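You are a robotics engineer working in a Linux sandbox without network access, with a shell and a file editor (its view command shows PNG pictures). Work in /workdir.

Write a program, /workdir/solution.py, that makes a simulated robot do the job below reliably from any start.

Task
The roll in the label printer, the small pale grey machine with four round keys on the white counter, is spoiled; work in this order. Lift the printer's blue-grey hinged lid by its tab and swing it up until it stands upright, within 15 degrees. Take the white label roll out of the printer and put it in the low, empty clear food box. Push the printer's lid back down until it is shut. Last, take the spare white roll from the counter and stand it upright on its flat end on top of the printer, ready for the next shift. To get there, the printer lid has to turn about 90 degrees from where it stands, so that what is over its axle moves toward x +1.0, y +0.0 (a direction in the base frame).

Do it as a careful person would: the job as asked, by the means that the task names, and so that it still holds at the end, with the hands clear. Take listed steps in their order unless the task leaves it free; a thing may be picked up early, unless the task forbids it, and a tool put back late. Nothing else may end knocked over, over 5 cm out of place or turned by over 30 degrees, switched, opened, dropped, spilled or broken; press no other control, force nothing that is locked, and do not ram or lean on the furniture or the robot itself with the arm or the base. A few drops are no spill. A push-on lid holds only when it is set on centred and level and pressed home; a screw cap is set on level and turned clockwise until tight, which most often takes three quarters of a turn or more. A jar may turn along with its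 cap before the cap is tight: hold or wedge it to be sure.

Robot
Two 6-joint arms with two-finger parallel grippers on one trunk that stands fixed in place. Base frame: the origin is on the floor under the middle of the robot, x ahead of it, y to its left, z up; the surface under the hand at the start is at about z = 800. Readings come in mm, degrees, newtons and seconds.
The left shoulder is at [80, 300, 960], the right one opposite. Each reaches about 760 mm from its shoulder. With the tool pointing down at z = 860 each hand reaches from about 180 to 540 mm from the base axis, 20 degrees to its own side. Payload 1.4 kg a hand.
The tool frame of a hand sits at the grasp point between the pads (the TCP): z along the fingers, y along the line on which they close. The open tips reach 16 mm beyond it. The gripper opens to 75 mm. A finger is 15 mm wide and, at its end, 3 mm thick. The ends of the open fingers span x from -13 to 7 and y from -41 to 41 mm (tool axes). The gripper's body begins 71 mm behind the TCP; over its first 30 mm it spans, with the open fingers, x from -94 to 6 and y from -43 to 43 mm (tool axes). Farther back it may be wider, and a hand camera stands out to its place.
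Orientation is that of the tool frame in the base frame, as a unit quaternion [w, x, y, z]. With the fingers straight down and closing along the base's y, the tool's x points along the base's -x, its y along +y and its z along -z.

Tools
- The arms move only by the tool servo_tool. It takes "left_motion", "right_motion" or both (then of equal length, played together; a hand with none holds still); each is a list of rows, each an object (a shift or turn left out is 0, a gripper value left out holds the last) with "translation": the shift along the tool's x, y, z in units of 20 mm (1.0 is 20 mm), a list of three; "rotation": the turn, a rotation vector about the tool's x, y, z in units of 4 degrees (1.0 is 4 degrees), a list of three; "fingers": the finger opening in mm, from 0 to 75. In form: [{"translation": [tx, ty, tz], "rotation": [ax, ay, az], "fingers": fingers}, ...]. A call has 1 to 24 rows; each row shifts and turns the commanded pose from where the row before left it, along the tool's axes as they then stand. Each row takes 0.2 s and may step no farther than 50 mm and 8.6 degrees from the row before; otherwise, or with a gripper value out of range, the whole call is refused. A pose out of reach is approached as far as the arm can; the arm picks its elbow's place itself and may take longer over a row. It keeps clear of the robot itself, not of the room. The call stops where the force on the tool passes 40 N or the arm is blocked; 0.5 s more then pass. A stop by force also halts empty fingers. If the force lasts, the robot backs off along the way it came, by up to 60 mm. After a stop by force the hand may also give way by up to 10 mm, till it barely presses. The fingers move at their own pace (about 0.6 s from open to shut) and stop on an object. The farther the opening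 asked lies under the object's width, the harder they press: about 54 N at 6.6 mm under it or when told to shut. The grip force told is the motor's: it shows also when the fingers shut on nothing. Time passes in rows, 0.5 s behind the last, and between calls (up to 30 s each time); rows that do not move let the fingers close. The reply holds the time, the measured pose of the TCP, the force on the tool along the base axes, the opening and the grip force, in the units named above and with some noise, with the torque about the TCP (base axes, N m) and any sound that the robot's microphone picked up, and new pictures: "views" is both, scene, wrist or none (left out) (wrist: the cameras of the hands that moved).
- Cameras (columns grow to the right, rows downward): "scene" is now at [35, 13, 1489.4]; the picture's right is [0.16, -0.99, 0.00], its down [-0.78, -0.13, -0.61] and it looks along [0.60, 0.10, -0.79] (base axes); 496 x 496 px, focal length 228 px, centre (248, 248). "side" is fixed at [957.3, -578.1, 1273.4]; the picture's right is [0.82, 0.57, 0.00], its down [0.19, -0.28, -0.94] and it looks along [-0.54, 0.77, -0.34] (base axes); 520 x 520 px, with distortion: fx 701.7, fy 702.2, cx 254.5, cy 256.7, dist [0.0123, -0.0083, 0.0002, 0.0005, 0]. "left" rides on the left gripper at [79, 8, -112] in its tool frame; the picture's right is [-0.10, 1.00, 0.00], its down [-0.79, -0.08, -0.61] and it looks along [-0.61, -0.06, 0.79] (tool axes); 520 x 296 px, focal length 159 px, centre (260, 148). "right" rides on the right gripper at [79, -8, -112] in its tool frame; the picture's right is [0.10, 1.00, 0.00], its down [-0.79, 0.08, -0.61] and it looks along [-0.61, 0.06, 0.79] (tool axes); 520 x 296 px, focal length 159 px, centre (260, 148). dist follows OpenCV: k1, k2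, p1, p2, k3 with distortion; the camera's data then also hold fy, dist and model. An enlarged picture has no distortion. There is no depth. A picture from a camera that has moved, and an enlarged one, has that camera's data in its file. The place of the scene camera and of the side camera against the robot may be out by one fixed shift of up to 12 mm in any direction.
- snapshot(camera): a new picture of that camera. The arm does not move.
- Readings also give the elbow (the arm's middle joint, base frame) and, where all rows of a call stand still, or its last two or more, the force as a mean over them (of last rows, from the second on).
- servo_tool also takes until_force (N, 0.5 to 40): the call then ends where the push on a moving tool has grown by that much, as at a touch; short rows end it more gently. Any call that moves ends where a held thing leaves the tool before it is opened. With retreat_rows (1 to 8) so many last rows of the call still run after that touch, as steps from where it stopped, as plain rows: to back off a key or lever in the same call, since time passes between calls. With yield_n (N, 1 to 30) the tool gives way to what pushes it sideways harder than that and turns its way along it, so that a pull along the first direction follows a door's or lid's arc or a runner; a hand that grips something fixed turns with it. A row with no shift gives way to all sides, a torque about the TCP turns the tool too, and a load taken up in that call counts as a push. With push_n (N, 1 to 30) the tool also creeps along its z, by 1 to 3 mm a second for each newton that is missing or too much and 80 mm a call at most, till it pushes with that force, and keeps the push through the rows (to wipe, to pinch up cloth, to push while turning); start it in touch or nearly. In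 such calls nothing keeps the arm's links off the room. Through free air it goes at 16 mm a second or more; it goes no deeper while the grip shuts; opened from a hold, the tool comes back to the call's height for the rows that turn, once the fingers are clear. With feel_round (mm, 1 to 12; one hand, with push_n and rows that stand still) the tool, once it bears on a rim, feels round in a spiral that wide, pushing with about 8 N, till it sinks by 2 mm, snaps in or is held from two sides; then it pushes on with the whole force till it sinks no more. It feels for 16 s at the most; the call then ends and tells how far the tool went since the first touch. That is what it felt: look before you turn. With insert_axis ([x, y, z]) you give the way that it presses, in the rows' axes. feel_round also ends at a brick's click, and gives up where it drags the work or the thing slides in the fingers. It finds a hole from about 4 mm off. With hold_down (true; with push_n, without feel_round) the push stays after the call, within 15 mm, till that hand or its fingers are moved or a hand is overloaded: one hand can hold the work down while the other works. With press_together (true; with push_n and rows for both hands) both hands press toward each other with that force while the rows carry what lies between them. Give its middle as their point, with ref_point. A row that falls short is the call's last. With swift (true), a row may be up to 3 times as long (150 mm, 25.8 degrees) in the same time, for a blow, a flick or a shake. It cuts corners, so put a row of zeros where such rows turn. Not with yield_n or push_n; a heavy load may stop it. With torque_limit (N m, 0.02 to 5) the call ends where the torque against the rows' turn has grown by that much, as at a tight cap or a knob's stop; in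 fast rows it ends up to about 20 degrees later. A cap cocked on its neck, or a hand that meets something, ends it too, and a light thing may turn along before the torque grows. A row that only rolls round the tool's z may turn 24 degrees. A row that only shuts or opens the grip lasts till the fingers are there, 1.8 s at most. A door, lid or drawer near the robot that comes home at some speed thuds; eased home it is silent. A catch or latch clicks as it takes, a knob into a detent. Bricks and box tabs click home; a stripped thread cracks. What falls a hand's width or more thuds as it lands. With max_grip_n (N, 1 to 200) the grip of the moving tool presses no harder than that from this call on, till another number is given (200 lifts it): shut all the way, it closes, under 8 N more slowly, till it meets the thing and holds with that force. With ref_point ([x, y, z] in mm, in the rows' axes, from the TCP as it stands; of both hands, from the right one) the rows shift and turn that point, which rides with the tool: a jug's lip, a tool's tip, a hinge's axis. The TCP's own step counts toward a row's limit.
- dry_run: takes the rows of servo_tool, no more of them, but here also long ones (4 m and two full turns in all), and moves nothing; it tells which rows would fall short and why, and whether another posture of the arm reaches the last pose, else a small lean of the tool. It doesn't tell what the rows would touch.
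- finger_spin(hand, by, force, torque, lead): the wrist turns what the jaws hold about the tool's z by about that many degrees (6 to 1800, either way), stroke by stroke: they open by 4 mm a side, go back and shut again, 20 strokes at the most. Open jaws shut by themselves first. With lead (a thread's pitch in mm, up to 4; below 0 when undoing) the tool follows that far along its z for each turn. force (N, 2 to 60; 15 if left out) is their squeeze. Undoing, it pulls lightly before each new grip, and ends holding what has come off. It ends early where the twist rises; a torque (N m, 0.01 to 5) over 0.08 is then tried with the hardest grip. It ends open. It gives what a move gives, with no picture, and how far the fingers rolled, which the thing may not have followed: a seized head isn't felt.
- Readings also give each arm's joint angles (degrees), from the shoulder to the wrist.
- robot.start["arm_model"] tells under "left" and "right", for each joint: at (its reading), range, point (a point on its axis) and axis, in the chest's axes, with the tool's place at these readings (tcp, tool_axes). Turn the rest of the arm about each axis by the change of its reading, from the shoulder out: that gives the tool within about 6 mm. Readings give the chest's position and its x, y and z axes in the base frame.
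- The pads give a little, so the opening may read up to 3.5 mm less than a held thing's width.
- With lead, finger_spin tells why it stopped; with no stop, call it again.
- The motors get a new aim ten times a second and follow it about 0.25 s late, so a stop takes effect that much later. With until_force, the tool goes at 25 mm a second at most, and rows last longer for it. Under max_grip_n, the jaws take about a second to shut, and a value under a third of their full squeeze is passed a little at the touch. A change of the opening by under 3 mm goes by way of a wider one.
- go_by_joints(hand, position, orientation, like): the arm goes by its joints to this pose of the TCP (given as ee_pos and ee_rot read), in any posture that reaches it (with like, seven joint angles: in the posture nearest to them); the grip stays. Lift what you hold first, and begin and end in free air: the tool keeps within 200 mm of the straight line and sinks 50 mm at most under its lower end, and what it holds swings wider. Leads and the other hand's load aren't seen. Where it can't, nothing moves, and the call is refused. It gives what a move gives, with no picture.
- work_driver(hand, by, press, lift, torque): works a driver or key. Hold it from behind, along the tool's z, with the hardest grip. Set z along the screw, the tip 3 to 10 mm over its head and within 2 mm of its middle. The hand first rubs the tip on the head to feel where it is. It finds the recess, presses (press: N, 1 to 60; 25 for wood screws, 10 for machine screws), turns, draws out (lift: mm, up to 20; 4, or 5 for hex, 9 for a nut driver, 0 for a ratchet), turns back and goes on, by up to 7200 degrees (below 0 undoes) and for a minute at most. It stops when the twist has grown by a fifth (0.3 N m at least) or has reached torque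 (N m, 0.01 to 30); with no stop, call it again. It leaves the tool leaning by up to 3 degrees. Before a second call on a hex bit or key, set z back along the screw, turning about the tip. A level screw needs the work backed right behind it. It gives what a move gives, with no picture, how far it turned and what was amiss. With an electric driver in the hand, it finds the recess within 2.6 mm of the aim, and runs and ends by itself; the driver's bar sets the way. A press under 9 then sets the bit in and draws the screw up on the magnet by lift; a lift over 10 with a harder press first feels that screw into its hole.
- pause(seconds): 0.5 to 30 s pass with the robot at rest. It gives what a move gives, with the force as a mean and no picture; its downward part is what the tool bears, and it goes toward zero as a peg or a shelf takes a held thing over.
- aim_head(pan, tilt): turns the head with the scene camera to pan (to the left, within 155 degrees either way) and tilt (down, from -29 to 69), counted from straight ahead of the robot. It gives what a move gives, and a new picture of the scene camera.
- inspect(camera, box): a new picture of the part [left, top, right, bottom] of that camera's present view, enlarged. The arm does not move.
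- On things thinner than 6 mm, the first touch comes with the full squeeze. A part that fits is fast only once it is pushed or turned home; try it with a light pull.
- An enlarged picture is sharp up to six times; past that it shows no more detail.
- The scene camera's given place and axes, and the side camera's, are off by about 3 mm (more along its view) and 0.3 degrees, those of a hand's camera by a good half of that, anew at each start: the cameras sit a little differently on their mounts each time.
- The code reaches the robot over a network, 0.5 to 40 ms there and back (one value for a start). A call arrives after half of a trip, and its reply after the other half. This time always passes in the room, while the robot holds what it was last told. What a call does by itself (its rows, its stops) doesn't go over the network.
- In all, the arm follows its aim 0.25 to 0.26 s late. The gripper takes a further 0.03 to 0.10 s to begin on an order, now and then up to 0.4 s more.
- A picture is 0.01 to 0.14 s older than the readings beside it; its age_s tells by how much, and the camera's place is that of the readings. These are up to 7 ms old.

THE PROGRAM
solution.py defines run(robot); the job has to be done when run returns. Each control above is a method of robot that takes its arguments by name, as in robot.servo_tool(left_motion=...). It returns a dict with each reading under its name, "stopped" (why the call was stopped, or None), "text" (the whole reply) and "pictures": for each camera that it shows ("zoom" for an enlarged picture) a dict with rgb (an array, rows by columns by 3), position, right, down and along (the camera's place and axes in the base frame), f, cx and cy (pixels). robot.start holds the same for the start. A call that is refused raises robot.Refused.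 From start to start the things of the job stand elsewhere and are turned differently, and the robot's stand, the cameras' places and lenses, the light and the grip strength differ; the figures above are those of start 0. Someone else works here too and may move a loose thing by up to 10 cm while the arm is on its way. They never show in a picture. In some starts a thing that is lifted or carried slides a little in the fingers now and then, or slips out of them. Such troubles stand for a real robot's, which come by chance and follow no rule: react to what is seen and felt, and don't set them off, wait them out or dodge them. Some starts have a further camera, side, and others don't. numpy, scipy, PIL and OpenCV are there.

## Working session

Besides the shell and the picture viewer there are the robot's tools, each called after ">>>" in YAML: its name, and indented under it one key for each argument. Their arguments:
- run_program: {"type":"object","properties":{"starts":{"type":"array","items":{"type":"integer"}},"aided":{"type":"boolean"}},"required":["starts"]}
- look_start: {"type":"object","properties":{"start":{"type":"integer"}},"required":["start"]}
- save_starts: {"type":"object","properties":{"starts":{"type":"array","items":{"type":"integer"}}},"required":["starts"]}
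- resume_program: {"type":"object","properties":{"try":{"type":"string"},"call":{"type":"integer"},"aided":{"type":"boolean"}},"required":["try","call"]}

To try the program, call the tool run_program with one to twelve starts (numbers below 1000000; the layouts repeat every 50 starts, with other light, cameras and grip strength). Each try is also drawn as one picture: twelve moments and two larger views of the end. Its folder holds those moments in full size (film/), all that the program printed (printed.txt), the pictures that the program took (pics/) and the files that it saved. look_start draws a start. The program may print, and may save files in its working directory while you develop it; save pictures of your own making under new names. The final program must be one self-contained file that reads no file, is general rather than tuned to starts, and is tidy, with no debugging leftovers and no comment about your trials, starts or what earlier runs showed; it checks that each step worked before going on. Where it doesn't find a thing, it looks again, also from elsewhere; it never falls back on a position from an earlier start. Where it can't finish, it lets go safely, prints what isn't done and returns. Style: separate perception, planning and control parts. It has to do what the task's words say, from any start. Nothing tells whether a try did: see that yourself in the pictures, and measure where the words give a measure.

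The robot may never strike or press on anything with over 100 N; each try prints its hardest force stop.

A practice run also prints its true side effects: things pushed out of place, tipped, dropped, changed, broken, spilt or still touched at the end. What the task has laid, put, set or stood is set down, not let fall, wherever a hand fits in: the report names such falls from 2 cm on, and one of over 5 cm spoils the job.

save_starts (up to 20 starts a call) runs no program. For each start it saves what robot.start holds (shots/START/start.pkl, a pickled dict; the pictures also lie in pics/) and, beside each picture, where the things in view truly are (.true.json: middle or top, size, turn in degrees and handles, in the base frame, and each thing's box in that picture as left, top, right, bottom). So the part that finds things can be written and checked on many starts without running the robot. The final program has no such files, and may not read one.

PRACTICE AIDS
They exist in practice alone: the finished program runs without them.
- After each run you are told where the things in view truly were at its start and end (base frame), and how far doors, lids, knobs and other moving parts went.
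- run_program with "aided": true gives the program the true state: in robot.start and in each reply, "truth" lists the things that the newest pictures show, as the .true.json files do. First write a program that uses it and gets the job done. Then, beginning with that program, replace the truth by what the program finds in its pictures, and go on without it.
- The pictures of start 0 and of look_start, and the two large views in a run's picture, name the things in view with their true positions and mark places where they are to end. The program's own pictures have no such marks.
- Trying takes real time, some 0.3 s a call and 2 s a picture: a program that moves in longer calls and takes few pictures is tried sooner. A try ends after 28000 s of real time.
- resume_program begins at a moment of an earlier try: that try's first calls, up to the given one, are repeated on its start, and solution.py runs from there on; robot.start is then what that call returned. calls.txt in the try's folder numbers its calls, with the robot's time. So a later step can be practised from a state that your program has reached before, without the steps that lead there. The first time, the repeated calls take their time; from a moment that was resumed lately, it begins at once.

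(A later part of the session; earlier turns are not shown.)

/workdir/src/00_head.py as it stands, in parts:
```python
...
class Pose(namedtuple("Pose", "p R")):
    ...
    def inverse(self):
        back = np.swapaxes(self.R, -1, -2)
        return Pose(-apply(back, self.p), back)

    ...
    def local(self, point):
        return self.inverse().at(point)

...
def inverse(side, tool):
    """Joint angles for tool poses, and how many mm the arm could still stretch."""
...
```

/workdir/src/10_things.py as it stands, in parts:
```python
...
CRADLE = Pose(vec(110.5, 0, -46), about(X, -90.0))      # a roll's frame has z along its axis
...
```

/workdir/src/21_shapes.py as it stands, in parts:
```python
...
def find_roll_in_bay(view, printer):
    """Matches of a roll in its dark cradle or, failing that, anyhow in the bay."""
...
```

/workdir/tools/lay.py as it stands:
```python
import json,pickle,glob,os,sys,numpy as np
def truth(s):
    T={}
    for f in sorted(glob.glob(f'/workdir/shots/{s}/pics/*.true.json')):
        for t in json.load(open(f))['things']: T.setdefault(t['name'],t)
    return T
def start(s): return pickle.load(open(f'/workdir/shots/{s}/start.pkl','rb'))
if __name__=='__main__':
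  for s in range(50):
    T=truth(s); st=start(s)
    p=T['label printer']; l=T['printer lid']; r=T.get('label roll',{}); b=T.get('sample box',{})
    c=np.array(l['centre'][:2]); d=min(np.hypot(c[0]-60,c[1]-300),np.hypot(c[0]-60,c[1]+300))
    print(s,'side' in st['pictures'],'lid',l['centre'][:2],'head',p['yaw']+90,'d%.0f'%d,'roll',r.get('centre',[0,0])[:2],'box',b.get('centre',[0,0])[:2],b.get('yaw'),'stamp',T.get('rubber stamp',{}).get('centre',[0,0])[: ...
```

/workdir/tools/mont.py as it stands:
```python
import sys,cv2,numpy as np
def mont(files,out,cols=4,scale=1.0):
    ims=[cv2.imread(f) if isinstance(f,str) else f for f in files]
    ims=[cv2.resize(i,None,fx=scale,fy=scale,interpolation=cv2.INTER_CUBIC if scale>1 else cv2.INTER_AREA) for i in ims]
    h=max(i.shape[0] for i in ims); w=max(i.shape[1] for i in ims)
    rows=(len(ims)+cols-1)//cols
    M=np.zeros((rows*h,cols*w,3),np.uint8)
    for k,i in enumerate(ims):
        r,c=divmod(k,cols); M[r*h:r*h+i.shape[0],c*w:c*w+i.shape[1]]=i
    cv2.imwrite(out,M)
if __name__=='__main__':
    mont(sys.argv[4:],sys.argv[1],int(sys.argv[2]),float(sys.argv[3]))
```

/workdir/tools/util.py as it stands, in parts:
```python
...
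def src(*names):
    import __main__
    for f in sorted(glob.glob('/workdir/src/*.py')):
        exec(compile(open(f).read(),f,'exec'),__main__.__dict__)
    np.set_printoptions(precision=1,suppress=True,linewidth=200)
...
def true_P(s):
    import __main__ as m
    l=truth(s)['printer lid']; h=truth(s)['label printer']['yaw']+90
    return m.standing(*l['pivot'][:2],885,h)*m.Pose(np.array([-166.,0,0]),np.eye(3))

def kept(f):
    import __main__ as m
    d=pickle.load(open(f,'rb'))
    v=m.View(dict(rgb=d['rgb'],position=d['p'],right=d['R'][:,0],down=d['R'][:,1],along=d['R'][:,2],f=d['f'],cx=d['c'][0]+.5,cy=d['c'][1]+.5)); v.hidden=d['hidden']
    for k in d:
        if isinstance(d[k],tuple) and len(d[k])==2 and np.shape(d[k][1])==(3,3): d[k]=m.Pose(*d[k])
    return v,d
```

```bash
cd /workdir && cat src/40_ctl.py && sed -n 1,260p src/50_job.py
```

```text
# ======================================================================================
# Control
# ======================================================================================

ROW_SHIFT, ROW_TURN, ROWS_PER_CALL = 20.0, 4.0, 24
FREE_STEP, CARRY_STEP, NEAR_STEP, FINE_STEP = 30.0, 18.0, 8.0, 4.0
MOST_LEAD = vec(4, 4, 4, 15, 6, 4)
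HEAD_TILT = 52.0


def spread_out(start, waypoints, step):
    """Poses along straight lines through the waypoints, no farther apart than a step."""
    poses = []
    for end in waypoints:
        distance, angle = start.gap(end)
        count = max(1, math.ceil(max(distance / step, angle / min(7.0, 1.0 + step / 4))))
        poses += [start.toward(end, k / count) for k in range(1, count + 1)]
        start = end
    return poses


class Head:
    """The scene camera."""

    def __init__(self, robot):
        self.robot, self.correction, self.picture, self.pan = robot, WORLD, None, None

    def aim(self, pan):
        if pan != self.pan:
            self.pan, self.picture = pan, self.robot.aim_head(pan=pan, tilt=HEAD_TILT)["pictures"]["scene"]

    def look(self, points):
        """An enlarged picture of these points."""
        box = View(self.picture, self.correction).box_around(points)
        return View(self.robot.inspect(camera="scene", box=box)["pictures"]["zoom"], self.correction)


class Arm:
    """Moves one arm through world poses and keeps its latest readings."""

    def __init__(self, robot, side):
        self.robot, self.side, self.model = robot, side, ArmModel(side)
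        self.reply = robot.start
        self.first_reading = self.reading()
        self.command = self.reading()       # the servo's own aim, in the readings' frame
        self.aim = self.pose()              # where the tool should be, in the world
        self.trim = np.zeros(3)             # lead of the command that makes up for friction
        self.opening = OPEN
        self.hold = None                    # how it holds a roll
        self.way_out = []                   # poses that lead back to free air

    def value(self, name):
        return self.reply[f"{self.side}_{name}"]

    def reading(self):
        w, x, y, z = self.value("ee_rot")
        return Pose(vec(*self.value("ee_pos")), Rotation.from_quat([x, y, z, w]).as_matrix())

    def pose(self):
        return self.model.to_world(self.reading())

    def width(self):
        return self.value("grip_width")

    def holds(self, width):
        return -4.5 < self.width() - width < 2.5

    def _send(self, commands, fingers=None, **options):
        """Run commanded poses, one a row. Returns why the arm stopped, if it did."""
        for first in range(0, len(commands), ROWS_PER_CALL):
            rows = []
            for command in commands[first:first + ROWS_PER_CALL]:
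                step = self.command.inverse() * command
                rows.append({"translation": (step.p / ROW_SHIFT).tolist(),
                             "rotation": (rotvec_of(step.R) / ROW_TURN).tolist()})
                if fingers is not None:
                    rows[-1]["fingers"] = float(fingers)
                self.command = command
            self.reply = self.robot.servo_tool(**{f"{self.side}_motion": rows}, **options)
            if self.reply["stopped"] or "out of reach" in self.reply["text"]:
                self.command, self.aim, self.trim = self.reading(), self.pose(), np.zeros(3)
                return self.reply["stopped"] or "out of reach"
        return None

    def follow(self, waypoints, step=FREE_STEP, **options):
        """Move through world poses. Returns why the arm stopped early, if it did."""
        targets = [within_reach(self.side, self.model.to_reading(pose).shifted(self.trim)) for pose in waypoints]
        self.aim = waypoints[-1]
        return self._send(spread_out(self.command, targets, step), **options)

    def move(self, waypoints, step=FREE_STEP, **options):
        """Move through world poses where nothing should be in the way."""
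        stopped = self.follow(waypoints, step, **options)
        if stopped:
            raise Trouble(f"the {self.side} arm was stopped: {stopped}")

    def settle(self, tolerance=1.8, tries=2):
        """Lead the command until the soft joints have brought the tool to its aim."""
        for _ in range(tries):
            miss = self.aim.p - self.pose().p
            if np.linalg.norm(miss) < tolerance:
                break
            self.trim = np.clip(self.trim + miss, -10, 10)
            self.move([self.aim, self.aim], FINE_STEP)

    def enter(self, way, touch=False):
        """Follow a way into a tight place, correcting as it goes, but not once it is in touch."""
        for k, pose in enumerate(way[1:], 1):
            self.way_out = way[:k][::-1]
            self.move([pose], NEAR_STEP)
            if k < len(way) - 1 or not touch:
                self.settle(tries=2 if k == len(way) - 2 else 1)

    def leave(self):
        way, self.way_out, self.trim = self.way_out, self.way_out[-1:], np.zeros(3)
        if way:
            self.move(way, NEAR_STEP)
        self.way_out = []

    def haul(self, waypoints):
        """Take a load through poses, then lead each joint by as much as it lags, up to a limit."""
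        self.move(waypoints, FINE_STEP)
        goal, lead = self.model.joints(self.aim)[0], np.zeros(6)
        for _ in range(4):
            if self.pose().gap(waypoints[-1])[0] < 5:
                break
            lead = np.clip(lead + 0.8 * (goal - inverse(self.side, self.reading())[0]), -MOST_LEAD, MOST_LEAD)
            if self._send(spread_out(self.command, [within_reach(self.side, forward(self.side, goal + lead))], FINE_STEP)):
                break

    def relax(self):
        """Stop pushing against whatever the hand touches."""
        self.trim = np.zeros(3)
        self.move([self.pose()], FINE_STEP)

    def set_fingers(self, opening, rows=4, **options):
        if opening != self.opening:
            self.opening = opening
            self._send([self.command] * rows, opening, **options)

    def grip(self, force, width):
        """Shut the fingers with a limited force on something of a known width."""
        self.set_fingers(0.0, 7, max_grip_n=force)
        if not self.holds(width):
            raise Trouble(f"the {self.side} hand closed to {self.width():.0f} mm instead of {width:.0f} mm")

    def learn(self, in_tool, in_world, covariance):
        self.model.learn(self.reading(), in_tool, in_world, covariance)
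        self.aim = self.model.to_world(self.command.shifted(-self.trim))

    def look(self, points):
        """An enlarged picture of these points by the hand camera, with the hand masked."""
        self._send([self.command] * 2)
        tool = self.pose()
        box = View(self.robot.start["pictures"][self.side], tool * self.first_reading.inverse()).box_around(points)
        view = View(self.robot.inspect(camera=self.side, box=box)["pictures"]["zoom"], tool * self.reading().inverse())
        for solid in hand_solids(self.width()):
            view.hide(tool.carry(solid))
        return view


# ======================================================================================
# The workplace: getting about and looking
# ======================================================================================

MIDDLE = vec(510, 0, COUNTER)
TILES = [(MIDDLE + y * Y, 180) for y in (0, 320, -320)]             # centre and reach of each
PANEL_FOUND = 0.6
PANS = (0.0, 25.0, -25.0)
CALIBRATION_TURNS = ((0, 30, 0), (-30, 15, 35), (25, 45, -35))      # heading, tilt and roll of the tool
SURVEY_TURNS = ((60, 30), (0, -5), (-60, 30))


def feasible(plan):
    if plan.strain >= 1:
        raise Trouble(f"the {plan.side} arm has no room or reach for its next move")
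    return plan


class Workplace:
    """The robot, and what it knows of the things."""

    def __init__(self, robot):
        self.head = Head(robot)
        self.arms = {side: Arm(robot, side) for side in SIDES}
        self.printer = self.box = self.chart = None
        self.lid = 0.0
        self.rolls = {}                     # where the "old" and the "spare" roll lie, unless they are held

    def other(self, arm):
        return next(other for other in self.arms.values() if other is not arm)

    def nearest_first(self, *points):
        return sorted(self.arms.values(), key=lambda arm: max(np.linalg.norm(p - arm_foot(arm.side)) for p in points))

    def loose_things(self, without=None):
        return (box_solids(self.box) if self.box else []) + [
            roll_solid(roll) for name, roll in self.rolls.items() if name != without and not in_bay(self.printer, roll.p)]

    def neighbours(self, without=None):
        return self.loose_things(without) + ([Clutter(self.chart, 25)] if self.chart else [])

    def around(self):
        """What is in the way, apart from the printer and the arms."""
        return ROOM + self.neighbours()

    def things(self, without=None, printer=None):
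        """What is in the way, apart from the arms."""
        printer = printer or self.printer
        return ROOM + self.neighbours(without) + (printer_solids(printer) + lid_solids(printer, self.lid) if printer else [])

    def obstacles(self, arm):
        return self.things() + arm_solids(self.other(arm).model, self.other(arm).aim)

    # ---- Getting about ----

    def travel(self, arm, goal):
        held = arm.hold.roll if arm.hold else None
        plan = plan_transit(arm.model, arm.aim, goal, arm.width(), self.obstacles(arm), held)
        arm.trim = np.zeros(3)
        if plan.strain >= 1 and arm.aim.p[2] < PANEL_HEIGHT + 100:
            arm.move([arm.aim.shifted(50 * Z)], NEAR_STEP)
            plan = plan_transit(arm.model, arm.aim, goal, arm.width(), self.obstacles(arm), held)
        arm.move(feasible(plan).legs[1] + [goal], CARRY_STEP if held else FREE_STEP)

    def park(self, arm):
        arm.leave()
        pose = waiting_pose(arm.side, self.chart) if arm.hold else parking_pose(arm.side)
        if arm.aim.gap(pose)[0] > 40:
            self.travel(arm, pose)

    def view_from(self, arm, target, axes):
        self.travel(arm, feasible(plan_look(arm.model, target, axes, self.obstacles(arm))).legs[0][0])

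    # ---- Searching, mostly with the head ----

    def fit_printer(self, guess):
        view = self.head.look(guess.carry(block_corners((-75, -115, -20), (190, 115, 110))))
        return view, fit_panel(view, guess, (8, 8, 6, 0.3, 0.3, 4))

    def search_printer(self):
        return self.fit_printer(search_panel(self.head.look(region(MIDDLE, 330)), (330, 720, -300, 300)))

    def find_printer(self):
        """Find the printer and its lid. The panel's known height corrects the scene camera's."""
        for pan, guess in [(0.0, self.printer)] * bool(self.printer) + [(pan, None) for pan in PANS]:
            self.head.aim(pan)
            view, fit = self.fit_printer(guess) if guess else self.search_printer()
            if fit.support > PANEL_FOUND:
                self.lid = lid_angle(view, levelled(fit.pose))[0]
                rise = (PANEL_HEIGHT - fit.pose.p[2]) * Z
                self.head.correction, self.printer = self.head.correction.shifted(rise), levelled(fit.pose).shifted(rise)
                return
        raise Trouble("the printer is not to be seen")

    def confirm_printer(self):
        """A last look before touching it. The arm may hide the printer, but it must not show elsewhere."""
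        self.head.aim(0.0)
        fit = self.fit_printer(self.printer)[1]
        if fit.support < PANEL_FOUND / 2:
            fit = self.search_printer()[1]
        if fit.support > PANEL_FOUND and not same_place(fit.pose, self.printer, 0):
            raise Trouble("the printer is not where it was")

    def look_for(self, see, places, with_hands):
        """The best match that see(view, centre, reach) makes in ever more views of the places."""
        def by_head(pan, centre, reach):
            self.head.aim(pan)
            return self.head.look(region(centre, reach + 35))

        def by_hand(tilt, centre, reach):
            arm = self.nearest_first(centre)[0]
            self.view_from(arm, centre + reach / 2 * Z, tool_axes(bearing(centre - arm_foot(arm.side)), tilt))
            view = arm.look(region(centre, reach + 35))
            self.park(arm)
            return view

        best = Match(None, 0.0)
        for look, angle in [(by_head, pan) for pan in PANS] + [(by_hand, 10.0)] * with_hands:
            for centre, reach in places:
                best = max([best] + see(look(angle, centre, reach), centre, reach), key=lambda match: match.score)
                if best.score > SURE:
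                    break
            if best.score > LIKELY:
                return best.pose
        return None

    def in_the_open(self, eye, points, clearance):
        """Which points are clear of the printer and not hidden behind it."""
        body, plate = printer_bulk(self.printer, -5), lid_solids(self.printer, self.lid)[0]
        rays = points[:, :, None] + np.arange(0, 240, 10) * unit(eye - points)[:, :, None]
        return ((body.distance(points.T) > clearance) & (body.distance(rays).min(-1) > -10)
                & (plate.distance(rays).min(-1) > 4))

    def see_box(self, view, centre, reach):
        return find_box(view, centre, reach, lambda boxes: self.in_the_open(view.camera.p, boxes.p + 50 * Z, 36))

    def find_box(self):
        places = ([(self.box.p, 110)] if self.box else []) + [TILES[1], TILES[0], TILES[2]]
        box = self.look_for(self.see_box, places, with_hands=not any(arm.hold for arm in self.arms.values()))
        if box is None:
            raise Trouble("the food box is not to be seen")
        self.box = on_counter(box)

    def may_be(self, name, eye, rolls):
        """Which of these poses the roll may have: borne by something, in sight, and not the other roll."""
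        top = over_printer(self.printer, rolls.p, end=BAY_FRONT if self.lid > 10 else HINGE[0])
        possible = np.where(rolls.p[:, 2] > PANEL_HEIGHT, top, self.in_the_open(eye, rolls.p, 20))
        if name == "spare":
            return possible & ~over_box(self.box, rolls.p)
        near_spare = np.linalg.norm(rolls.p - self.rolls["spare"].p, axis=1)
        return possible & (over_box(self.box, rolls.p) | (near_spare > np.where(abs(rolls.R[:, 2, 2]) > 0.9, 115, 48)))

    def find_roll(self, name, first):
        """Look for a roll at some likely places, then wherever it can have come to rest."""
        def see(view, centre, reach):
            if in_bay(self.printer, centre):
                return find_roll_in_bay(view, self.printer)
            return find_rolls(view, centre, reach, lambda rolls: self.may_be(name, view.camera.p, rolls))

        self.rolls.pop(name, None)
        inside = [(self.printer.at(CRADLE.p), 60), (self.box.p + BOX_FLOOR * Z, 70)] if name == "old" else []
        roll = self.look_for(see, first + inside + TILES + [(self.printer.at(PRINTER_MIDDLE) + 3 * Z, 130)], True)
        if roll is None:
            raise Trouble(f"the {name} roll is not to be seen")
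        self.rolls[name] = roll

    def draw_chart(self):
        known = [self.printer.carry(PRINTER_CORNERS), lid_frame(self.printer, self.lid).carry(LID_CORNERS),
                 self.box.carry(BOX_CORNERS)] + [roll.carry(1.1 * ROLL_POINTS) for roll in self.rolls.values()]
        self.head.aim(0.0)
        self.chart = Chart(self.head.look(region(MIDDLE, 450)), known)

    # ---- Looking with a hand, which tells where things are relative to that hand ----

    def sight_printer(self, arm, axes):
        """The printer as the arm finds it from a posture with nearly these tool axes."""
        self.view_from(arm, self.printer.p, axes)
        spread = [(14, 14, 10, 3, 3, 3), (7, 7, 6, 2, 2, 2), (5, 5, 4, 1, 1, 1)][min(len(arm.model.sightings), 2)]
        fit = fit_panel(arm.look(self.printer.carry(block_corners((-85, -115, 0), (85, 115, 0)))), self.printer, spread)
        if fit.support < PANEL_FOUND or fit.pose.gap(self.printer)[0] > 3.5 * spread[0]:
            raise Trouble(f"the {arm.side} hand doesn't see the printer where it was")
        in_tool = arm.pose().inverse() * fit.pose
        arm.learn(in_tool, self.printer, fit.covariance)
        return levelled(arm.pose() * in_tool)

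    def calibrate(self, arm):
        arm.model.sightings.clear()
        heading, sign = bearing(self.printer.p - arm_foot(arm.side)), SIDES[arm.side]
        for turned, tilt, roll in CALIBRATION_TURNS:
            self.sight_printer(arm, tool_axes(heading + sign * turned, tilt, sign * roll))
        self.park(arm)

    def sight_roll(self, arm, roll):
        """The roll as the arm finds it, or None."""
        match = fit_roll(arm.look(region(foot_of(roll), 70)), roll, (6, 6, 2, 0, 0, 3))
        return match.pose if match.score > EXPECTED else None

    def cords_around(self, roll):
        """Points of dark things around a standing roll. A hand looks from three sides if the head sees any."""
        tangle = Tangle(roll, roll_solid(roll), printer_bulk(self.printer, 4)._replace(rounding=3))
        space, arm = region(foot_of(roll), 90, 90), self.nearest_first(roll.p)[0]
        self.head.aim(0.0)
        tangle.carve(self.head.look(space))
        if len(tangle.spots(votes=1, within=28)) > 5:
            for turned, tilt in SURVEY_TURNS:
                self.view_from(arm, roll.p, tool_axes(bearing(roll.p - arm_foot(arm.side)) + turned, tilt))
                tangle.carve(arm.look(space))
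            self.park(arm)
        return tangle.spots(votes=2)

    def sight_box(self, arm):
        """The best match of the box that the arm makes past the roll that it holds."""
        view = self.look_past_roll(arm, region(self.box.p, 150))
        return max([fit_box(view, self.box)] + self.see_box(view, self.box.p, 110), key=lambda match: match.score)

    def look_past_roll(self, arm, points=np.zeros((0, 3))):
        """See how the held roll lies in the fingers. Returns a view of some points with that roll masked."""
        view = arm.look(np.concatenate([points, (arm.pose() * arm.hold.roll).carry(1.9 * ROLL_POINTS)]))
        match = fit_held_roll(view, arm.pose(), arm.hold.roll)
        if match.score > KNOWN:
            arm.hold = arm.hold._replace(roll=match.pose)
        view.hide((arm.pose() * arm.hold.roll).carry(1.15 * ROLL_POINTS))
        return view


# ======================================================================================
# The job
# ======================================================================================

TAB_GRIP, DRAG_GRIP, ROLL_GRIP = 12.0, 45.0, 40.0       # newtons
STAYS_UP, SHUT = 84.0, 2.5                              # angles of the lid
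EASY, HARD = 0.55, 0.85                                 # strains of plans
NEAR_HOME, IN_PLACE = 25.0, 45.0                        # how far the printer may be from where it stood

Pick = namedtuple("Pick", "arm planner plan hold")


class Job(Workplace):
    def __init__(self, robot):
        super().__init__(robot)
        self.home = None                    # where the printer stood, if it had to be drawn near
        self.last_place = None              # where the roll in work last rested

    def plans(self, planner, *more):
        """The arm with the cheaper plan for the printer, and that plan."""
        plan = cheapest(planner(arm.model, self.printer, *more) for arm in self.arms.values())
        return self.arms[plan.side], plan

    def achieve(self, action, done, tries=4):
        """Act and then look, until it is done."""
        for _ in range(tries):
            try:
                action()
            except Trouble as trouble:
                print(f"Looking again: {trouble}.")
            self.stand_back()
            if done():
                return
        raise Trouble("several tries have failed")
```

```bash
cd /workdir && sed -n 260,610p src/50_job.py; cat dev/drop.py dev/trace.py tools/t_wedge.py tools/util.py
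```

```text
    def stand_back(self):
        """Let go safely and park both arms."""
        for arm in sorted(self.arms.values(), key=lambda arm: not (arm.hold or arm.way_out)):
            try:
                self.free(arm)
            except Trouble as trouble:
                print(f"Backing off: {trouble}.")
                self.free(arm)

    def free(self, arm):
        if arm.hold and arm.holds(arm.hold.width):
            arm.leave()
            self.put_aside(arm)
        arm.hold = None
        if arm.opening == 0:
            arm.relax()
            arm.set_fingers(OPEN)
        self.park(arm)
        arm.set_fingers(OPEN)

    def let_go(self):
        """The last resort: lower a held roll until it touches something, open the hand and raise it."""
        for arm in self.arms.values():
            if arm.hold:
                arm.follow([arm.aim.shifted((COUNTER - foot_of(arm.aim * arm.hold.roll)[2]) * Z)], FINE_STEP, until_force=8)
            if arm.opening == 0:
                arm.set_fingers(OPEN)
            if arm.aim.p[2] < PANEL_HEIGHT + 100:
                arm.follow([arm.aim.shifted(100 * Z)], NEAR_STEP)

    def prepare(self):
        """Survey the counter and calibrate the arms."""
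        def calibrate():
            for arm in self.arms.values():
                self.calibrate(arm)

        def is_calibrated():
            landmark = self.printer
            self.find_printer()
            return landmark.gap(self.printer)[0] < 3 and all(
                len(arm.model.sightings) == len(CALIBRATION_TURNS) for arm in self.arms.values())

        for arm in self.arms.values():
            arm.move([arm.aim.shifted(110 * Z)])
        self.stand_back()
        self.find_printer()
        self.find_box()
        self.find_roll("spare", [TILES[2]])
        self.draw_chart()
        self.achieve(calibrate, is_calibrated)

    # ---- The printer's place ----

    def bay_strain(self):
        around = self.around() + printer_solids(self.printer) + lid_solids(self.printer, UPRIGHT)
        return min(plan_pick(end_grip, arm.model, self.printer * CRADLE, around)[0].strain for arm in self.arms.values())

    def draw_printer_near(self):
        """Slide the printer a little where neither arm reaches into its bay."""
        def draw():
            self.drag_printer(slid(self.printer, *self.plans(plan_slide, self.neighbours())[1].values[:3]))

        def is_near():
            self.find_printer()
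            return self.bay_strain() < HARD

        if self.bay_strain() > EASY:
            self.home = self.printer
            self.achieve(draw, is_near)

    def put_printer_back(self):
        def is_home():
            self.find_printer()
            return self.displacement() < IN_PLACE

        try:
            if self.home and self.displacement() > NEAR_HOME:
                self.achieve(lambda: self.drag_printer(self.home), is_home, tries=3)
        except Trouble:
            print(f"The printer stays {self.displacement():.0f} mm from where it stood.")
        if self.lid > SHUT:
            self.shut_lid()

    def displacement(self):
        return np.linalg.norm(self.printer.at(PRINTER_MIDDLE) - self.home.at(PRINTER_MIDDLE))

    def drag_printer(self, goal):
        arm, plan = self.plans(plan_drag, goal, self.around())
        printer = self.sight_printer(arm, plan.legs[1][0].R)
        approach, drag = feasible(plan_drag(arm.model, printer, goal, self.around())).legs
        self.pinch_tab(arm, approach + drag[:1], DRAG_GRIP)
        arm.haul(drag[1:])
        arm.relax()
        self.printer = goal.shifted((arm.aim.p - drag[-1].p) * vec(1, 1, 0))
        self.release_tab(arm)

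    # ---- The lid ----

    def pinch_tab(self, arm, way, force):
        self.travel(arm, way[0])
        self.confirm_printer()
        arm.enter(way)
        arm.grip(force, 2 * TAB_HALF_WIDTH)
        arm.way_out = []

    def release_tab(self, arm):
        arm.way_out = [arm.aim.shifted(50 * unit(Z - 0.6 * arm.aim.R[:, 2]))]
        arm.set_fingers(OPEN)
        arm.leave()

    def open_lid(self):
        def stands():
            self.find_printer()
            return self.lid >= STAYS_UP

        self.achieve(lambda: self.lift_lid() if self.lid < 45 else self.swing_lid(UPRIGHT + 2), stands)

    def lift_lid(self):
        """Swing the lid up by its tab. Where that arm's reach ends early, the other takes over."""
        arm, plan = self.plans(plan_lift, self.around())
        helper, helper_sees = self.other(arm), None
        if plan.values[3] < UPRIGHT - 3:
            relay = self.plan_relay(helper, self.printer, plan)
            if relay.strain < HARD:
                helper_sees = self.sight_printer(helper, relay.legs[1][0].R)
                self.park(helper)
        plan = feasible(plan_lift(arm.model, self.sight_printer(arm, plan.legs[1][0].R), self.around()))
        relay = helper_sees and self.plan_relay(helper, helper_sees, plan)
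        approach, swing = plan.legs
        self.pinch_tab(arm, approach + swing[:1], TAB_GRIP)
        arm.trim = np.zeros(3)
        arm.move(swing[1:], NEAR_STEP)
        arm.settle()
        self.lid = plan.values[3] - 2
        if relay and relay.strain < 1:
            self.enter_cage(helper, relay)
            self.release_tab(arm)
            self.park(arm)
            self.swing_cage(helper, relay, UPRIGHT)
        else:
            self.release_tab(arm)

    def plan_relay(self, helper, printer, lift):
        lifter = arm_solids(self.other(helper).model, lift.legs[1][-1])
        return plan_cage(helper.model, printer, lift.values[3] - 2, UPRIGHT, self.around(), lifter)

    def enter_cage(self, arm, plan):
        arm.set_fingers(plan.values[0])
        self.travel(arm, plan.legs[0][0])
        self.confirm_printer()
        arm.settle()
        arm.enter(plan.legs[0])

    def swing_cage(self, arm, plan, goal):
        arm.move(plan.legs[1][1:], NEAR_STEP)
        arm.settle(tries=1)
        arm.way_out, self.lid = plan.legs[2][-2::-1], goal
        arm.leave()

    def swing_lid(self, goal):
        arm, plan = self.plans(plan_cage, self.lid, goal, self.around())
        printer = self.sight_printer(arm, plan.legs[1][0].R)
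        plan = feasible(plan_cage(arm.model, printer, self.lid, goal, self.around()))
        self.enter_cage(arm, plan)
        self.swing_cage(arm, plan, goal)

    def shut_lid(self):
        def shut():
            if self.lid > 15:
                self.swing_lid(5.0)
            self.press_lid()

        def is_shut():
            self.find_printer()
            return self.lid <= SHUT

        self.achieve(shut, is_shut)

    def press_lid(self):
        arm = self.nearest_first(self.printer.at(HINGE))[0]
        way = feasible(plan_press(arm.model, self.printer, self.around())).legs[0]
        self.park(self.other(arm))
        arm.set_fingers(1.0)
        self.travel(arm, way[0])
        self.confirm_printer()
        arm.enter(way + [way[-1].shifted(-(PRESS_GAP + 10) * Z)], touch=True)
        arm.leave()

    # ---- The rolls ----

    def planners_for(self, roll, spot):
        """The ways in which a roll may be taken, as functions that plan them."""
        if in_bay(self.printer, roll.p) and same_place(roll, self.printer * CRADLE, 2):
            return [partial(plan_pick, end_grip)]
        if not is_upright(roll):
            return [partial(plan_pick, end_grip)] * (not spot.upright) + [partial(plan_pick, side_grip)]
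        cords = [] if over_printer(self.printer, roll.p) else self.cords_around(roll)
        return [partial(plan_disentangle, cords) if len(cords) else partial(plan_pick, side_grip)]

    def choose_pick(self, name, planners, spot):
        """The easiest way to take a roll to a spot."""
        roll, picks = self.rolls[name], []
        for arm in self.nearest_first(roll.p, spot.frame.p):
            for planner in planners:
                picks.append(Pick(arm, planner, *planner(arm.model, roll, self.things(name), spot)))
                if picks[-1].plan.strain < EASY and picks[-1].plan.cost < 2:
                    return picks[-1]
        return min(picks, key=lambda pick: pick.plan.cost)

    def free_spot(self, sides, roll):
        things = self.loose_things() + printer_solids(self.printer)
        return spot_on_counter(self.chart, things, sides, roll.p, is_upright(roll))

    def carry_roll(self, name, spot, put):
        """Take a roll to a spot, or else to a place on the counter from where the next try can."""
        roll = self.rolls[name]
        planners = self.planners_for(roll, spot)
        pick = self.choose_pick(name, planners, spot)
        if pick.plan.strain >= HARD:
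            self.draw_chart()
            spot, put = self.free_spot(SIDES, roll), self.put_aside
            pick = self.choose_pick(name, planners + [partial(plan_pick, end_grip)] * (not is_upright(roll)), spot)
        feasible(pick.plan)
        way, hold = self.approach_bay(name, pick, spot) if in_bay(self.printer, roll.p) else self.approach_roll(name, pick)
        arm = pick.arm
        arm.enter(way)
        arm.grip(ROLL_GRIP, hold.width)
        arm.hold, self.last_place = squared(hold), foot_of(self.rolls.pop(name))
        arm.leave()
        put(arm)

    def approach_bay(self, name, pick, spot):
        """Bring the hand over the roll in the printer. Returns the way down and the hold."""
        printer = self.sight_printer(pick.arm, pick.plan.legs[0][-1].R)
        roll = printer * self.printer.inverse() * self.rolls[name]
        plan, hold = pick.planner(pick.arm.model, roll, self.things(name, printer), spot)
        self.travel(pick.arm, feasible(plan).legs[0][0])
        self.confirm_printer()
        return plan.legs[0], hold

    def approach_roll(self, name, pick):
        """Bring the hand over a loose roll and see that it is still there. Returns the way down and the hold."""
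        roll, way = self.rolls[name], pick.plan.legs[0]
        self.travel(pick.arm, way[0])
        seen = self.sight_roll(pick.arm, roll)
        if seen is None:
            self.park(pick.arm)
            self.find_roll(name, [(foot_of(roll), 110)])
            if not same_place(self.rolls[name], roll, 2):
                raise Trouble(f"the {name} roll is not where it was")
            self.travel(pick.arm, way[0])
        return [pose.shifted(((seen or roll).p - roll.p) * vec(1, 1, 0)) for pose in way], pick.hold

    def way_down(self, arm, spot):
        if not arm.holds(arm.hold.width):
            raise Trouble("the roll has slipped out")
        return feasible(plan_place(arm.model, spot, arm.hold, self.things())).legs[1]

    def set_down(self, arm, spot):
        way = self.way_down(arm, spot)
        self.travel(arm, way[0])
        self.last_place = foot_of(way[-1] * arm.hold.roll)
        arm.enter(way[:-1] + [way[-1].shifted(-3 * Z)], touch=True)
        arm.set_fingers(arm.hold.width + 14)
        arm.hold = None
        arm.leave()

    def put_aside(self, arm):
        """Set the held roll on the counter, if possible where both arms reach it."""
        shared, own = (self.free_spot(sides, arm.aim * arm.hold.roll) for sides in (SIDES, [arm.side]))
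        self.set_down(arm, shared if plan_place(arm.model, shared, arm.hold, self.things()).strain < 1 else own)

    def put_in_box(self, arm, upright):
        """Look at the box from above it. Where the hand isn't sure of it, the head looks too."""
        for _ in range(4):
            expected = self.box
            self.travel(arm, self.way_down(arm, spot_in_box(expected, upright))[0])
            seen = self.sight_box(arm)
            is_near = seen.score > KNOWN and seen.pose.gap(expected)[0] < 18
            if seen.score > LIKELY and is_near or seen.score > SURE:
                self.box, is_there = on_counter(seen.pose), is_near
            else:
                self.park(arm)
                self.find_box()
                is_there = same_place(self.box, expected, 0)
            if is_there:
                self.box = on_counter(seen.pose) if is_near else self.box
                return self.set_down(arm, spot_in_box(self.box, upright))
        raise Trouble("the box does not stay in its place")

    def put_on_lid(self, arm):
        self.travel(arm, self.way_down(arm, spot_on_lid(self.printer))[0])
        self.look_past_roll(arm)
        self.confirm_printer()
        self.set_down(arm, spot_on_lid(self.printer))

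    def find_again(self, name):
        self.find_printer()
        self.find_box()
        self.find_roll(name, [(self.last_place, 70)])
        self.last_place = foot_of(self.rolls[name])
        return self.rolls[name]

    def discard_old_roll(self):
        def carry():
            upright = is_upright(self.rolls["old"])
            self.carry_roll("old", spot_in_box(self.box, upright), lambda arm: self.put_in_box(arm, upright))

        def is_in_box():
            roll = self.find_again("old")
            return over_box(self.box, roll.p)

        self.find_box()
        self.rolls["old"] = self.printer * CRADLE
        self.last_place = foot_of(self.rolls["old"])
        self.achieve(carry, is_in_box, tries=6)

    def stand_spare_roll(self):
        def stands_on_lid():
            roll = self.find_again("spare")
            return is_upright(roll) and over_printer(self.printer, roll.p, start=BAY_START + 10)

        self.last_place = foot_of(self.rolls["spare"])
        self.find_again("spare")
        self.achieve(lambda: self.carry_roll("spare", spot_on_lid(self.printer), self.put_on_lid), stands_on_lid, tries=6)


def run(robot):
    job = Job(robot)
    steps = [("finding the things", job.prepare), ("bringing the bay within reach", job.draw_printer_near),
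             ("opening the lid", job.open_lid), ("putting the old roll in the box", job.discard_old_roll),
             ("shutting the lid", job.shut_lid), ("leaving the printer in its place", job.put_printer_back),
             ("standing the spare roll on the printer", job.stand_spare_roll)]
    for k, (_, step) in enumerate(steps):
        try:
            step()
        except (Trouble, robot.Refused) as trouble:
            print(f"Stopped: {trouble}. Not done: {'; '.join(name for name, _ in steps[k:])}.")
            job.let_go()
            return
    print("Done.")


# ---------------- practice only: let each roll go once on the way ----------------
DROP = dict(left=None, done=set(), name=None)
_carry = Job.carry_roll
def _c(s, name, *a):
    if name not in DROP['done']:
        rng = np.random.default_rng(int(abs(sum(STATE['spy'].start['left_ee_pos']) * 1e3 + STATE['n'])))
        DROP.update(left=int(rng.integers(7, 30)), name=name)
    return _carry(s, name, *a)
Job.carry_roll = _c
_s2 = Arm._send
def _dropping(a, commands, *x, **k):
    if not a.hold or DROP['left'] is None or a.opening != 0 or x:
        return _s2(a, commands, *x, **k)
    if len(commands) <= DROP['left']:
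        DROP['left'] -= len(commands)
        return _s2(a, commands, *x, **k)
    n = DROP['left']; DROP['left'] = None; DROP['done'].add(DROP['name'])
    rows = (commands[:n + 1] + [commands[n]] * 3)
    if n: _s2(a, rows[:n])
    log('DROPPING', DROP['name'], 'from', (a.pose() * a.hold.roll).p)
    _s2(a, rows[n:], a.hold.width + 6)
    _s2(a, [a.command] * 3, 0.0)
    return 'the held thing left the tool (practice)'
Arm._send = _dropping


# ---------------- development trace ----------------
import pickle, time, functools, traceback
np.set_printoptions(precision=1, suppress=True, linewidth=200)
LOG = open('log.txt', 'w'); DEPTH = [0]; STATE = dict(n=0, t=0.0, truth={}, pic=0, last=None, job=None)
def log(*a): print(f"{STATE['n']:3d} " + ' ' * DEPTH[0], *a, file=LOG, flush=True)
def brief(x):
    if isinstance(x, Arm): return x.side
    if isinstance(x, ArmModel): return x.side
    if isinstance(x, Pose): return f"P{x.p}/{bearing(x.R[:,0]):.1f}" if x.p.ndim == 1 else 'poses'
    if isinstance(x, Plan): return f"plan({x.side} strain {x.strain:.2f} cost {x.cost:.2f} {x.values})"
    if isinstance(x, Fit): return f"fit({brief(x.pose)} {x.support:.2f})"
    if isinstance(x, Match): return f"m({x.pose.p} ax{np.round(x.pose.R[:,2],2).tolist()} h{bearing(x.pose.R[:,0]):.0f} {x.score:.2f})"
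    if isinstance(x, Pick): return ''
    if isinstance(x, Hold): return f"hold({x.roll.p})"
    if isinstance(x, (list, tuple)) and len(x) and isinstance(x[0], (Match, Plan, float)): return ' '.join(brief(v) for v in (sorted(x, key=lambda m: -m.score) if isinstance(x[0], Match) else x)[:3])
    if isinstance(x, np.ndarray) and x.ndim == 2: return f'{len(x)}pts'
    if isinstance(x, Pick): return ''
    if isinstance(x, float): return f"{x:.2f}"
    if isinstance(x, (str, bool, int, np.bool_)): return str(x)
    return ''
class Spy:
    def __init__(s, robot): s.robot = robot; s.Refused = robot.Refused; s.start = robot.start; s.note(robot.start); STATE['spy'] = s
    def note(s, r):
        STATE['t'] = r.get('time_s', STATE['t']); STATE['last'] = r
        seen = {}
        for t in r.get('truth') or []: seen.setdefault(t['name'], []).append(t)
        for name in ('printer lid', 'label printer', 'sample box', 'label roll', 'rubber stamp'):
            if name in seen:
                d = [(t['centre'], t.get('now', t.get('yaw')), t.get('tilt', '')) for t in seen[name]]
                old = STATE['truth'].get(name, [])
                def same(a, b): return np.abs(np.subtract(a[0], b[0])).max() < 1.5 and abs(a[1] - b[1]) < 1.5 or name == 'label roll' and np.abs(np.subtract(a[0], b[0])).max() < 1.5
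                new = [x for x in d if not any(same(x, o) for o in old)]
                if new and (name != 'label roll' or not STATE.get('inner')): log('      TRUE', name, str(new).replace('.0', '')); STATE['truth'][name] = (d + old)[:2] if name == 'label roll' else d
    def __getattr__(s, name):
        f = getattr(s.robot, name)
        def call(**k):
            r = f(**k); STATE['n'] += 1; s.note(r)
            extra = [l for l in r['text'].split('\n') if 'heard' in l.lower() or 'out of reach' in l]
            if r.get('stopped') or extra: log('      !!', r.get('stopped'), extra)
            return r
        return call
def traced(f, name, after=False, quiet=None):
    @functools.wraps(f)
    def g(*a, **k):
        t = time.process_time(); args = ' '.join(filter(None, (brief(x) for x in a)))
        if not after: log(name, args); DEPTH[0] += 1
        try: r = f(*a, **k)
        except Trouble as e:
            if not getattr(e, 'told', 0): log('TROUBLE in', name, e); e.told = 1
            raise
        finally:
            if not after: DEPTH[0] -= 1
        if after and not (quiet and quiet(r)): log(name, args, '->', brief(r), f'[{time.process_time()-t:.1f}s]' if time.process_time()-t > 3 else '')
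        elif not after and brief(r): log('->', brief(r))
        return r
    return g
for _n in list(globals()):
    if _n.startswith('plan_') or _n in ('fit_panel', 'find_box', 'find_rolls', 'lid_angle', 'fit_roll', 'fit_held_roll', 'fit_box', 'find_roll_in_bay'):
        globals()[_n] = traced(globals()[_n], _n, True, (lambda r: r.cost < 0.6) if _n in ('plan_transit', 'plan_look') else None)
for _c in (Workplace, Job):
    for _n, _f in list(vars(_c).items()):
        if callable(_f) and not _n.startswith('_') and _n not in ('other', 'around', 'things', 'obstacles', 'plans', 'travel', 'view_from', 'park', 'achieve', 'search', 'plan_relay', 'calibrate', 'sight_printer', 'nearest_first', 'neighbours', 'look_for', 'may_be', 'in_the_open', 'loose_things', 'free', 'fit_printer', 'free_spot', 'find_again', 'sight_roll', 'sight_box', 'way_down', 'planners_for', 'see_box', 'displacement', 'look_past_roll'):
            setattr(_c, _n, traced(_f, _n))
def _state(f, name):
    def g(a, *x, **k):
        STATE['inner'] = 1
        try: return f(a, *x, **k)
        finally: STATE['inner'] = 0; STATE['spy'].note(STATE['last']); log('  .', name, a.side[0], 'at', a.pose().p, 'miss', a.pose().p - a.aim.p, 'trim', a.trim, 'F', np.round(a.value('wrist_force')), 'w', a.width())
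    return g
for _n in ('enter', 'grip', 'haul'): setattr(Arm, _n, _state(getattr(Arm, _n), _n))
def _keep(f):
    def g(s, *a, **k):
        v = f(s, *a, **k)
        d = dict(rgb=v.rgb.astype(np.uint8), p=v.camera.p, R=v.camera.R, f=v.focal, c=v.centre, hidden=v.hidden, truth=STATE['last'].get('truth'))
        j = STATE['job']
        if j.printer: d['P'] = tuple(j.printer)
        if j.box: d['box'] = tuple(j.box)
        if isinstance(s, Arm):
            d['tool'] = tuple(s.pose())
            if s.hold: d['held'] = tuple(s.hold.roll)
        pickle.dump(d, open(f"v{STATE['n']:03d}.pkl", 'wb'))
        return v
    return g
Arm.look = _keep(Arm.look); Head.look = _keep(Head.look)
FR = []
def _send(f):
    def g(a, commands, *x, **k):
        before = a.command; r = f(a, commands, *x, **k)
        FR.append((STATE['n'], a.side, inverse(a.side, stack([before] + list(commands)))[0], inverse(a.side, a.reading())[0], r, bool(a.hold), a.opening, a.value('wrist_force')))
        return r
    return g
Arm._send = _send(Arm._send)
_init = Workplace.__init__
def _i(s, robot): _init(s, robot); STATE['job'] = s
Workplace.__init__ = _i
_run = run
def run(robot):
    t = time.time()
    try: _run(Spy(robot))
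    except Exception: log(traceback.format_exc()); raise
    pickle.dump(FR, open('friction.pkl', 'wb'))
    log('END robot time', STATE['t'], 'real', round(time.time() - t), 'cpu', round(time.process_time()))
exec(open('/workdir/tools/util.py').read()); src()
part=int(sys.argv[1]); sk=float(sys.argv[2])
def side2(lean,along,skew,twist):
    h=side_grip(lean,along); R=about(X,skew)@about(Z,twist)@h.roll.R
    return h._replace(roll=Pose(h.roll.p,R),poorness=h.poorness+(skew/18)**2+(twist/18)**2,opening=68.)
GRIP_BOUNDS[side2]=GRIP_BOUNDS[side_grip]+[(-sk,sk)]*2
GRIP_BOUNDS[end_grip]=[(2,29),(-8,8),(-sk,sk),(-sk,sk)]
for lay in list(eval(sys.argv[3]))[part::2]:
    P=true_P(lay); out=[]
    around=ROOM+printer_solids(P)+lid_solids(P,89.)
    for sgn in (1,-1):
        roll=P*Pose(vec(111,0,-28),about(X,-sgn*45.))
        out.append(' '.join(f"{side[0]}{g.__name__[0]}{plan_pick(g,ArmModel(side),roll,around)[0].strain:.1f}" for side in SIDES for g in (end_grip,side2)))
    print(lay,P.at(CRADLE.p)[:2].round(),round(bearing(P.R[:,0])),'| up-left',out[0],'| up-right',out[1],flush=True)
import sys,json,glob,os,pickle
sys.path.insert(0,'/workdir/tools')
import numpy as np, cv2
from mont import mont
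from lay import truth,start
def load(f):
    f=f.replace('.png','').replace('.json','')
    c={k:(np.array(v) if isinstance(v,list) else v) for k,v in json.load(open(f+'.json')).items()}
    c['rgb']=cv2.imread(f+'.png')[...,::-1].copy(); return c
def grid(im,a,b,k,step=10):
    for x in range(int(np.ceil(a[0]/step))*step,int(a[-1]),step):
        u=int((x-a[0])*k); cv2.line(im,(u,0),(u,14),(0,0,255),1); 
        if x%(2*step)==0: cv2.putText(im,str(x),(u-10,26),0,.4,(0,0,255))
    for y in range(int(np.ceil(b[0]/step))*step,int(b[-1]),step):
        v=int((y-b[0])*k); cv2.line(im,(0,v),(14,v),(0,0,255),1)
        if y%(2*step)==0: cv2.putText(im,str(y),(16,v+4),0,.4,(0,0,255))
def src(*names):
    import __main__
    for f in sorted(glob.glob('/workdir/src/*.py')):
        exec(compile(open(f).read(),f,'exec'),__main__.__dict__)
    np.set_printoptions(precision=1,suppress=True,linewidth=200)
def canvas(v,k=2,gamma=.7): return cv2.resize((255*(v.rgb[...,::-1]/255)**gamma).astype(np.uint8),None,fx=k,fy=k,interpolation=cv2.INTER_CUBIC)
def poly(im,v,pts,col=(0,0,255),k=2,closed=True):
    cv2.polylines(im,[np.round(((v.project(np.array(pts,float))+.5)*k-.5)*16).astype(np.int32)],closed,col,1,cv2.LINE_AA,4)
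def wire(im,v,F,lo,hi,col=(0,0,255),k=2):
    c=lambda z:[F.at(np.array(p,float)) for p in ((lo[0],lo[1],z),(hi[0],lo[1],z),(hi[0],hi[1],z),(lo[0],hi[1],z))]
    poly(im,v,c(lo[2]),col,k); poly(im,v,c(hi[2]),col,k)
    for a,b in zip(c(lo[2]),c(hi[2])): poly(im,v,[a,b],col,k)
def ring(im,v,c,ax,r,col=(0,255,0),k=2):
    ax=np.array(ax,float); a=np.cross(ax,[.3,.5,.8]); a/=np.linalg.norm(a); b=np.cross(ax,a); t=np.linspace(0,6.283,48)[:,None]
    poly(im,v,c+r*(np.cos(t)*a+np.sin(t)*b),col,k)
def true_P(s):
    import __main__ as m
    l=truth(s)['printer lid']; h=truth(s)['label printer']['yaw']+90
    return m.standing(*l['pivot'][:2],885,h)*m.Pose(np.array([-166.,0,0]),np.eye(3))

def kept(f):
    import __main__ as m
    d=pickle.load(open(f,'rb'))
    v=m.View(dict(rgb=d['rgb'],position=d['p'],right=d['R'][:,0],down=d['R'][:,1],along=d['R'][:,2],f=d['f'],cx=d['c'][0]+.5,cy=d['c'][1]+.5)); v.hidden=d['hidden']
    for k in d:
        if isinstance(d[k],tuple) and len(d[k])==2 and np.shape(d[k][1])==(3,3): d[k]=m.Pose(*d[k])
    return v,d
```

```bash
cd /workdir && cat > tools/t_settle.py <<'EOF'
exec(open('/workdir/tools/util.py').read()); src()
for f,lay in (('202/v102',2),('205/v096',5),('238/v074',38),('240/v080',40),('245/v094',45)):
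    v,d=kept(f'runs/022_start{f}.pkl'); P=d['P']; T=true_P(lay)
    tr=[t for t in d['truth'] if t['name']=='label roll']
    tr=min(tr,key=lambda t:np.linalg.norm(T.local(np.array(t['centre'],float))-CRADLE.p))
    ms=sorted(find_roll_in_bay(v,P),key=lambda m:-m.score)
    m=ms[0]; loc=P.inverse()*m.pose
    print(f,'true',T.local(np.array(tr['centre'],float)),{k:tr[k] for k in tr if k not in('centre','name','box')},'| est',loc.p,np.round(loc.R[:,2],2).tolist(),round(m.score,2))
EOF
python3 tools/t_settle.py; cat tools/show.py
```

```text
202/v102 true [111.4  -0.7 -28. ] {'size': [54.0, 54.0, 58.0], 'yaw': 179.0, 'tilt': 131, 'foot_top_z': [809.0, 904.0]} | est [123.6  -6.2 -44. ] [0.0, 0.76, 0.65] 0.92
205/v096 true [113.2  -0.7 -28. ] {'size': [54.0, 54.0, 58.0], 'yaw': 166.0, 'tilt': 133, 'foot_top_z': [809.0, 905.0]} | est [125.3  -3.7 -42.9] [0.01, -0.74, -0.67] 0.94
238/v074 true [109.3  -2.7 -28. ] {'size': [54.0, 54.0, 58.0], 'yaw': 140.0, 'tilt': 138, 'foot_top_z': [811.0, 903.0]} | est [111.9  -0.7 -34. ] [-0.03, 0.68, -0.73] 0.95
240/v080 true [111.  -1. -28.] {'size': [54.0, 54.0, 58.0], 'yaw': 167.0, 'tilt': 131, 'foot_top_z': [812.0, 902.0]} | est [ 99.4  -0.1 -15.4] [-0.01, -0.75, -0.66] 0.98
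245/v094 true [107.8  -2.1 -28. ] {'size': [54.0, 54.0, 58.0], 'yaw': -161.0, 'tilt': 136, 'foot_top_z': [809.0, 904.0]} | est [112.1  -0.  -33.7] [-0.01, 0.7, -0.71] 0.95
exec(open('/workdir/tools/util.py').read()); src()
ims=[]
for f in sys.argv[1:]:
    v,d=kept('/workdir/runs/'+f.replace(':','/v').replace('_','_start')+'.pkl'); im=canvas(v,1)
    im=cv2.copyMakeBorder(im,0,max(0,500-im.shape[0]),0,max(0,520-im.shape[1]),0)[:500,:520]; cv2.putText(im,f,(4,14),0,.5,(0,0,255)); ims.append(im)
while len(ims)%3: ims.append(0*ims[0])
cv2.imwrite('/workdir/view/a.png',np.vstack([np.hstack(ims[i:i+3]) for i in range(0,len(ims),3)]))
```

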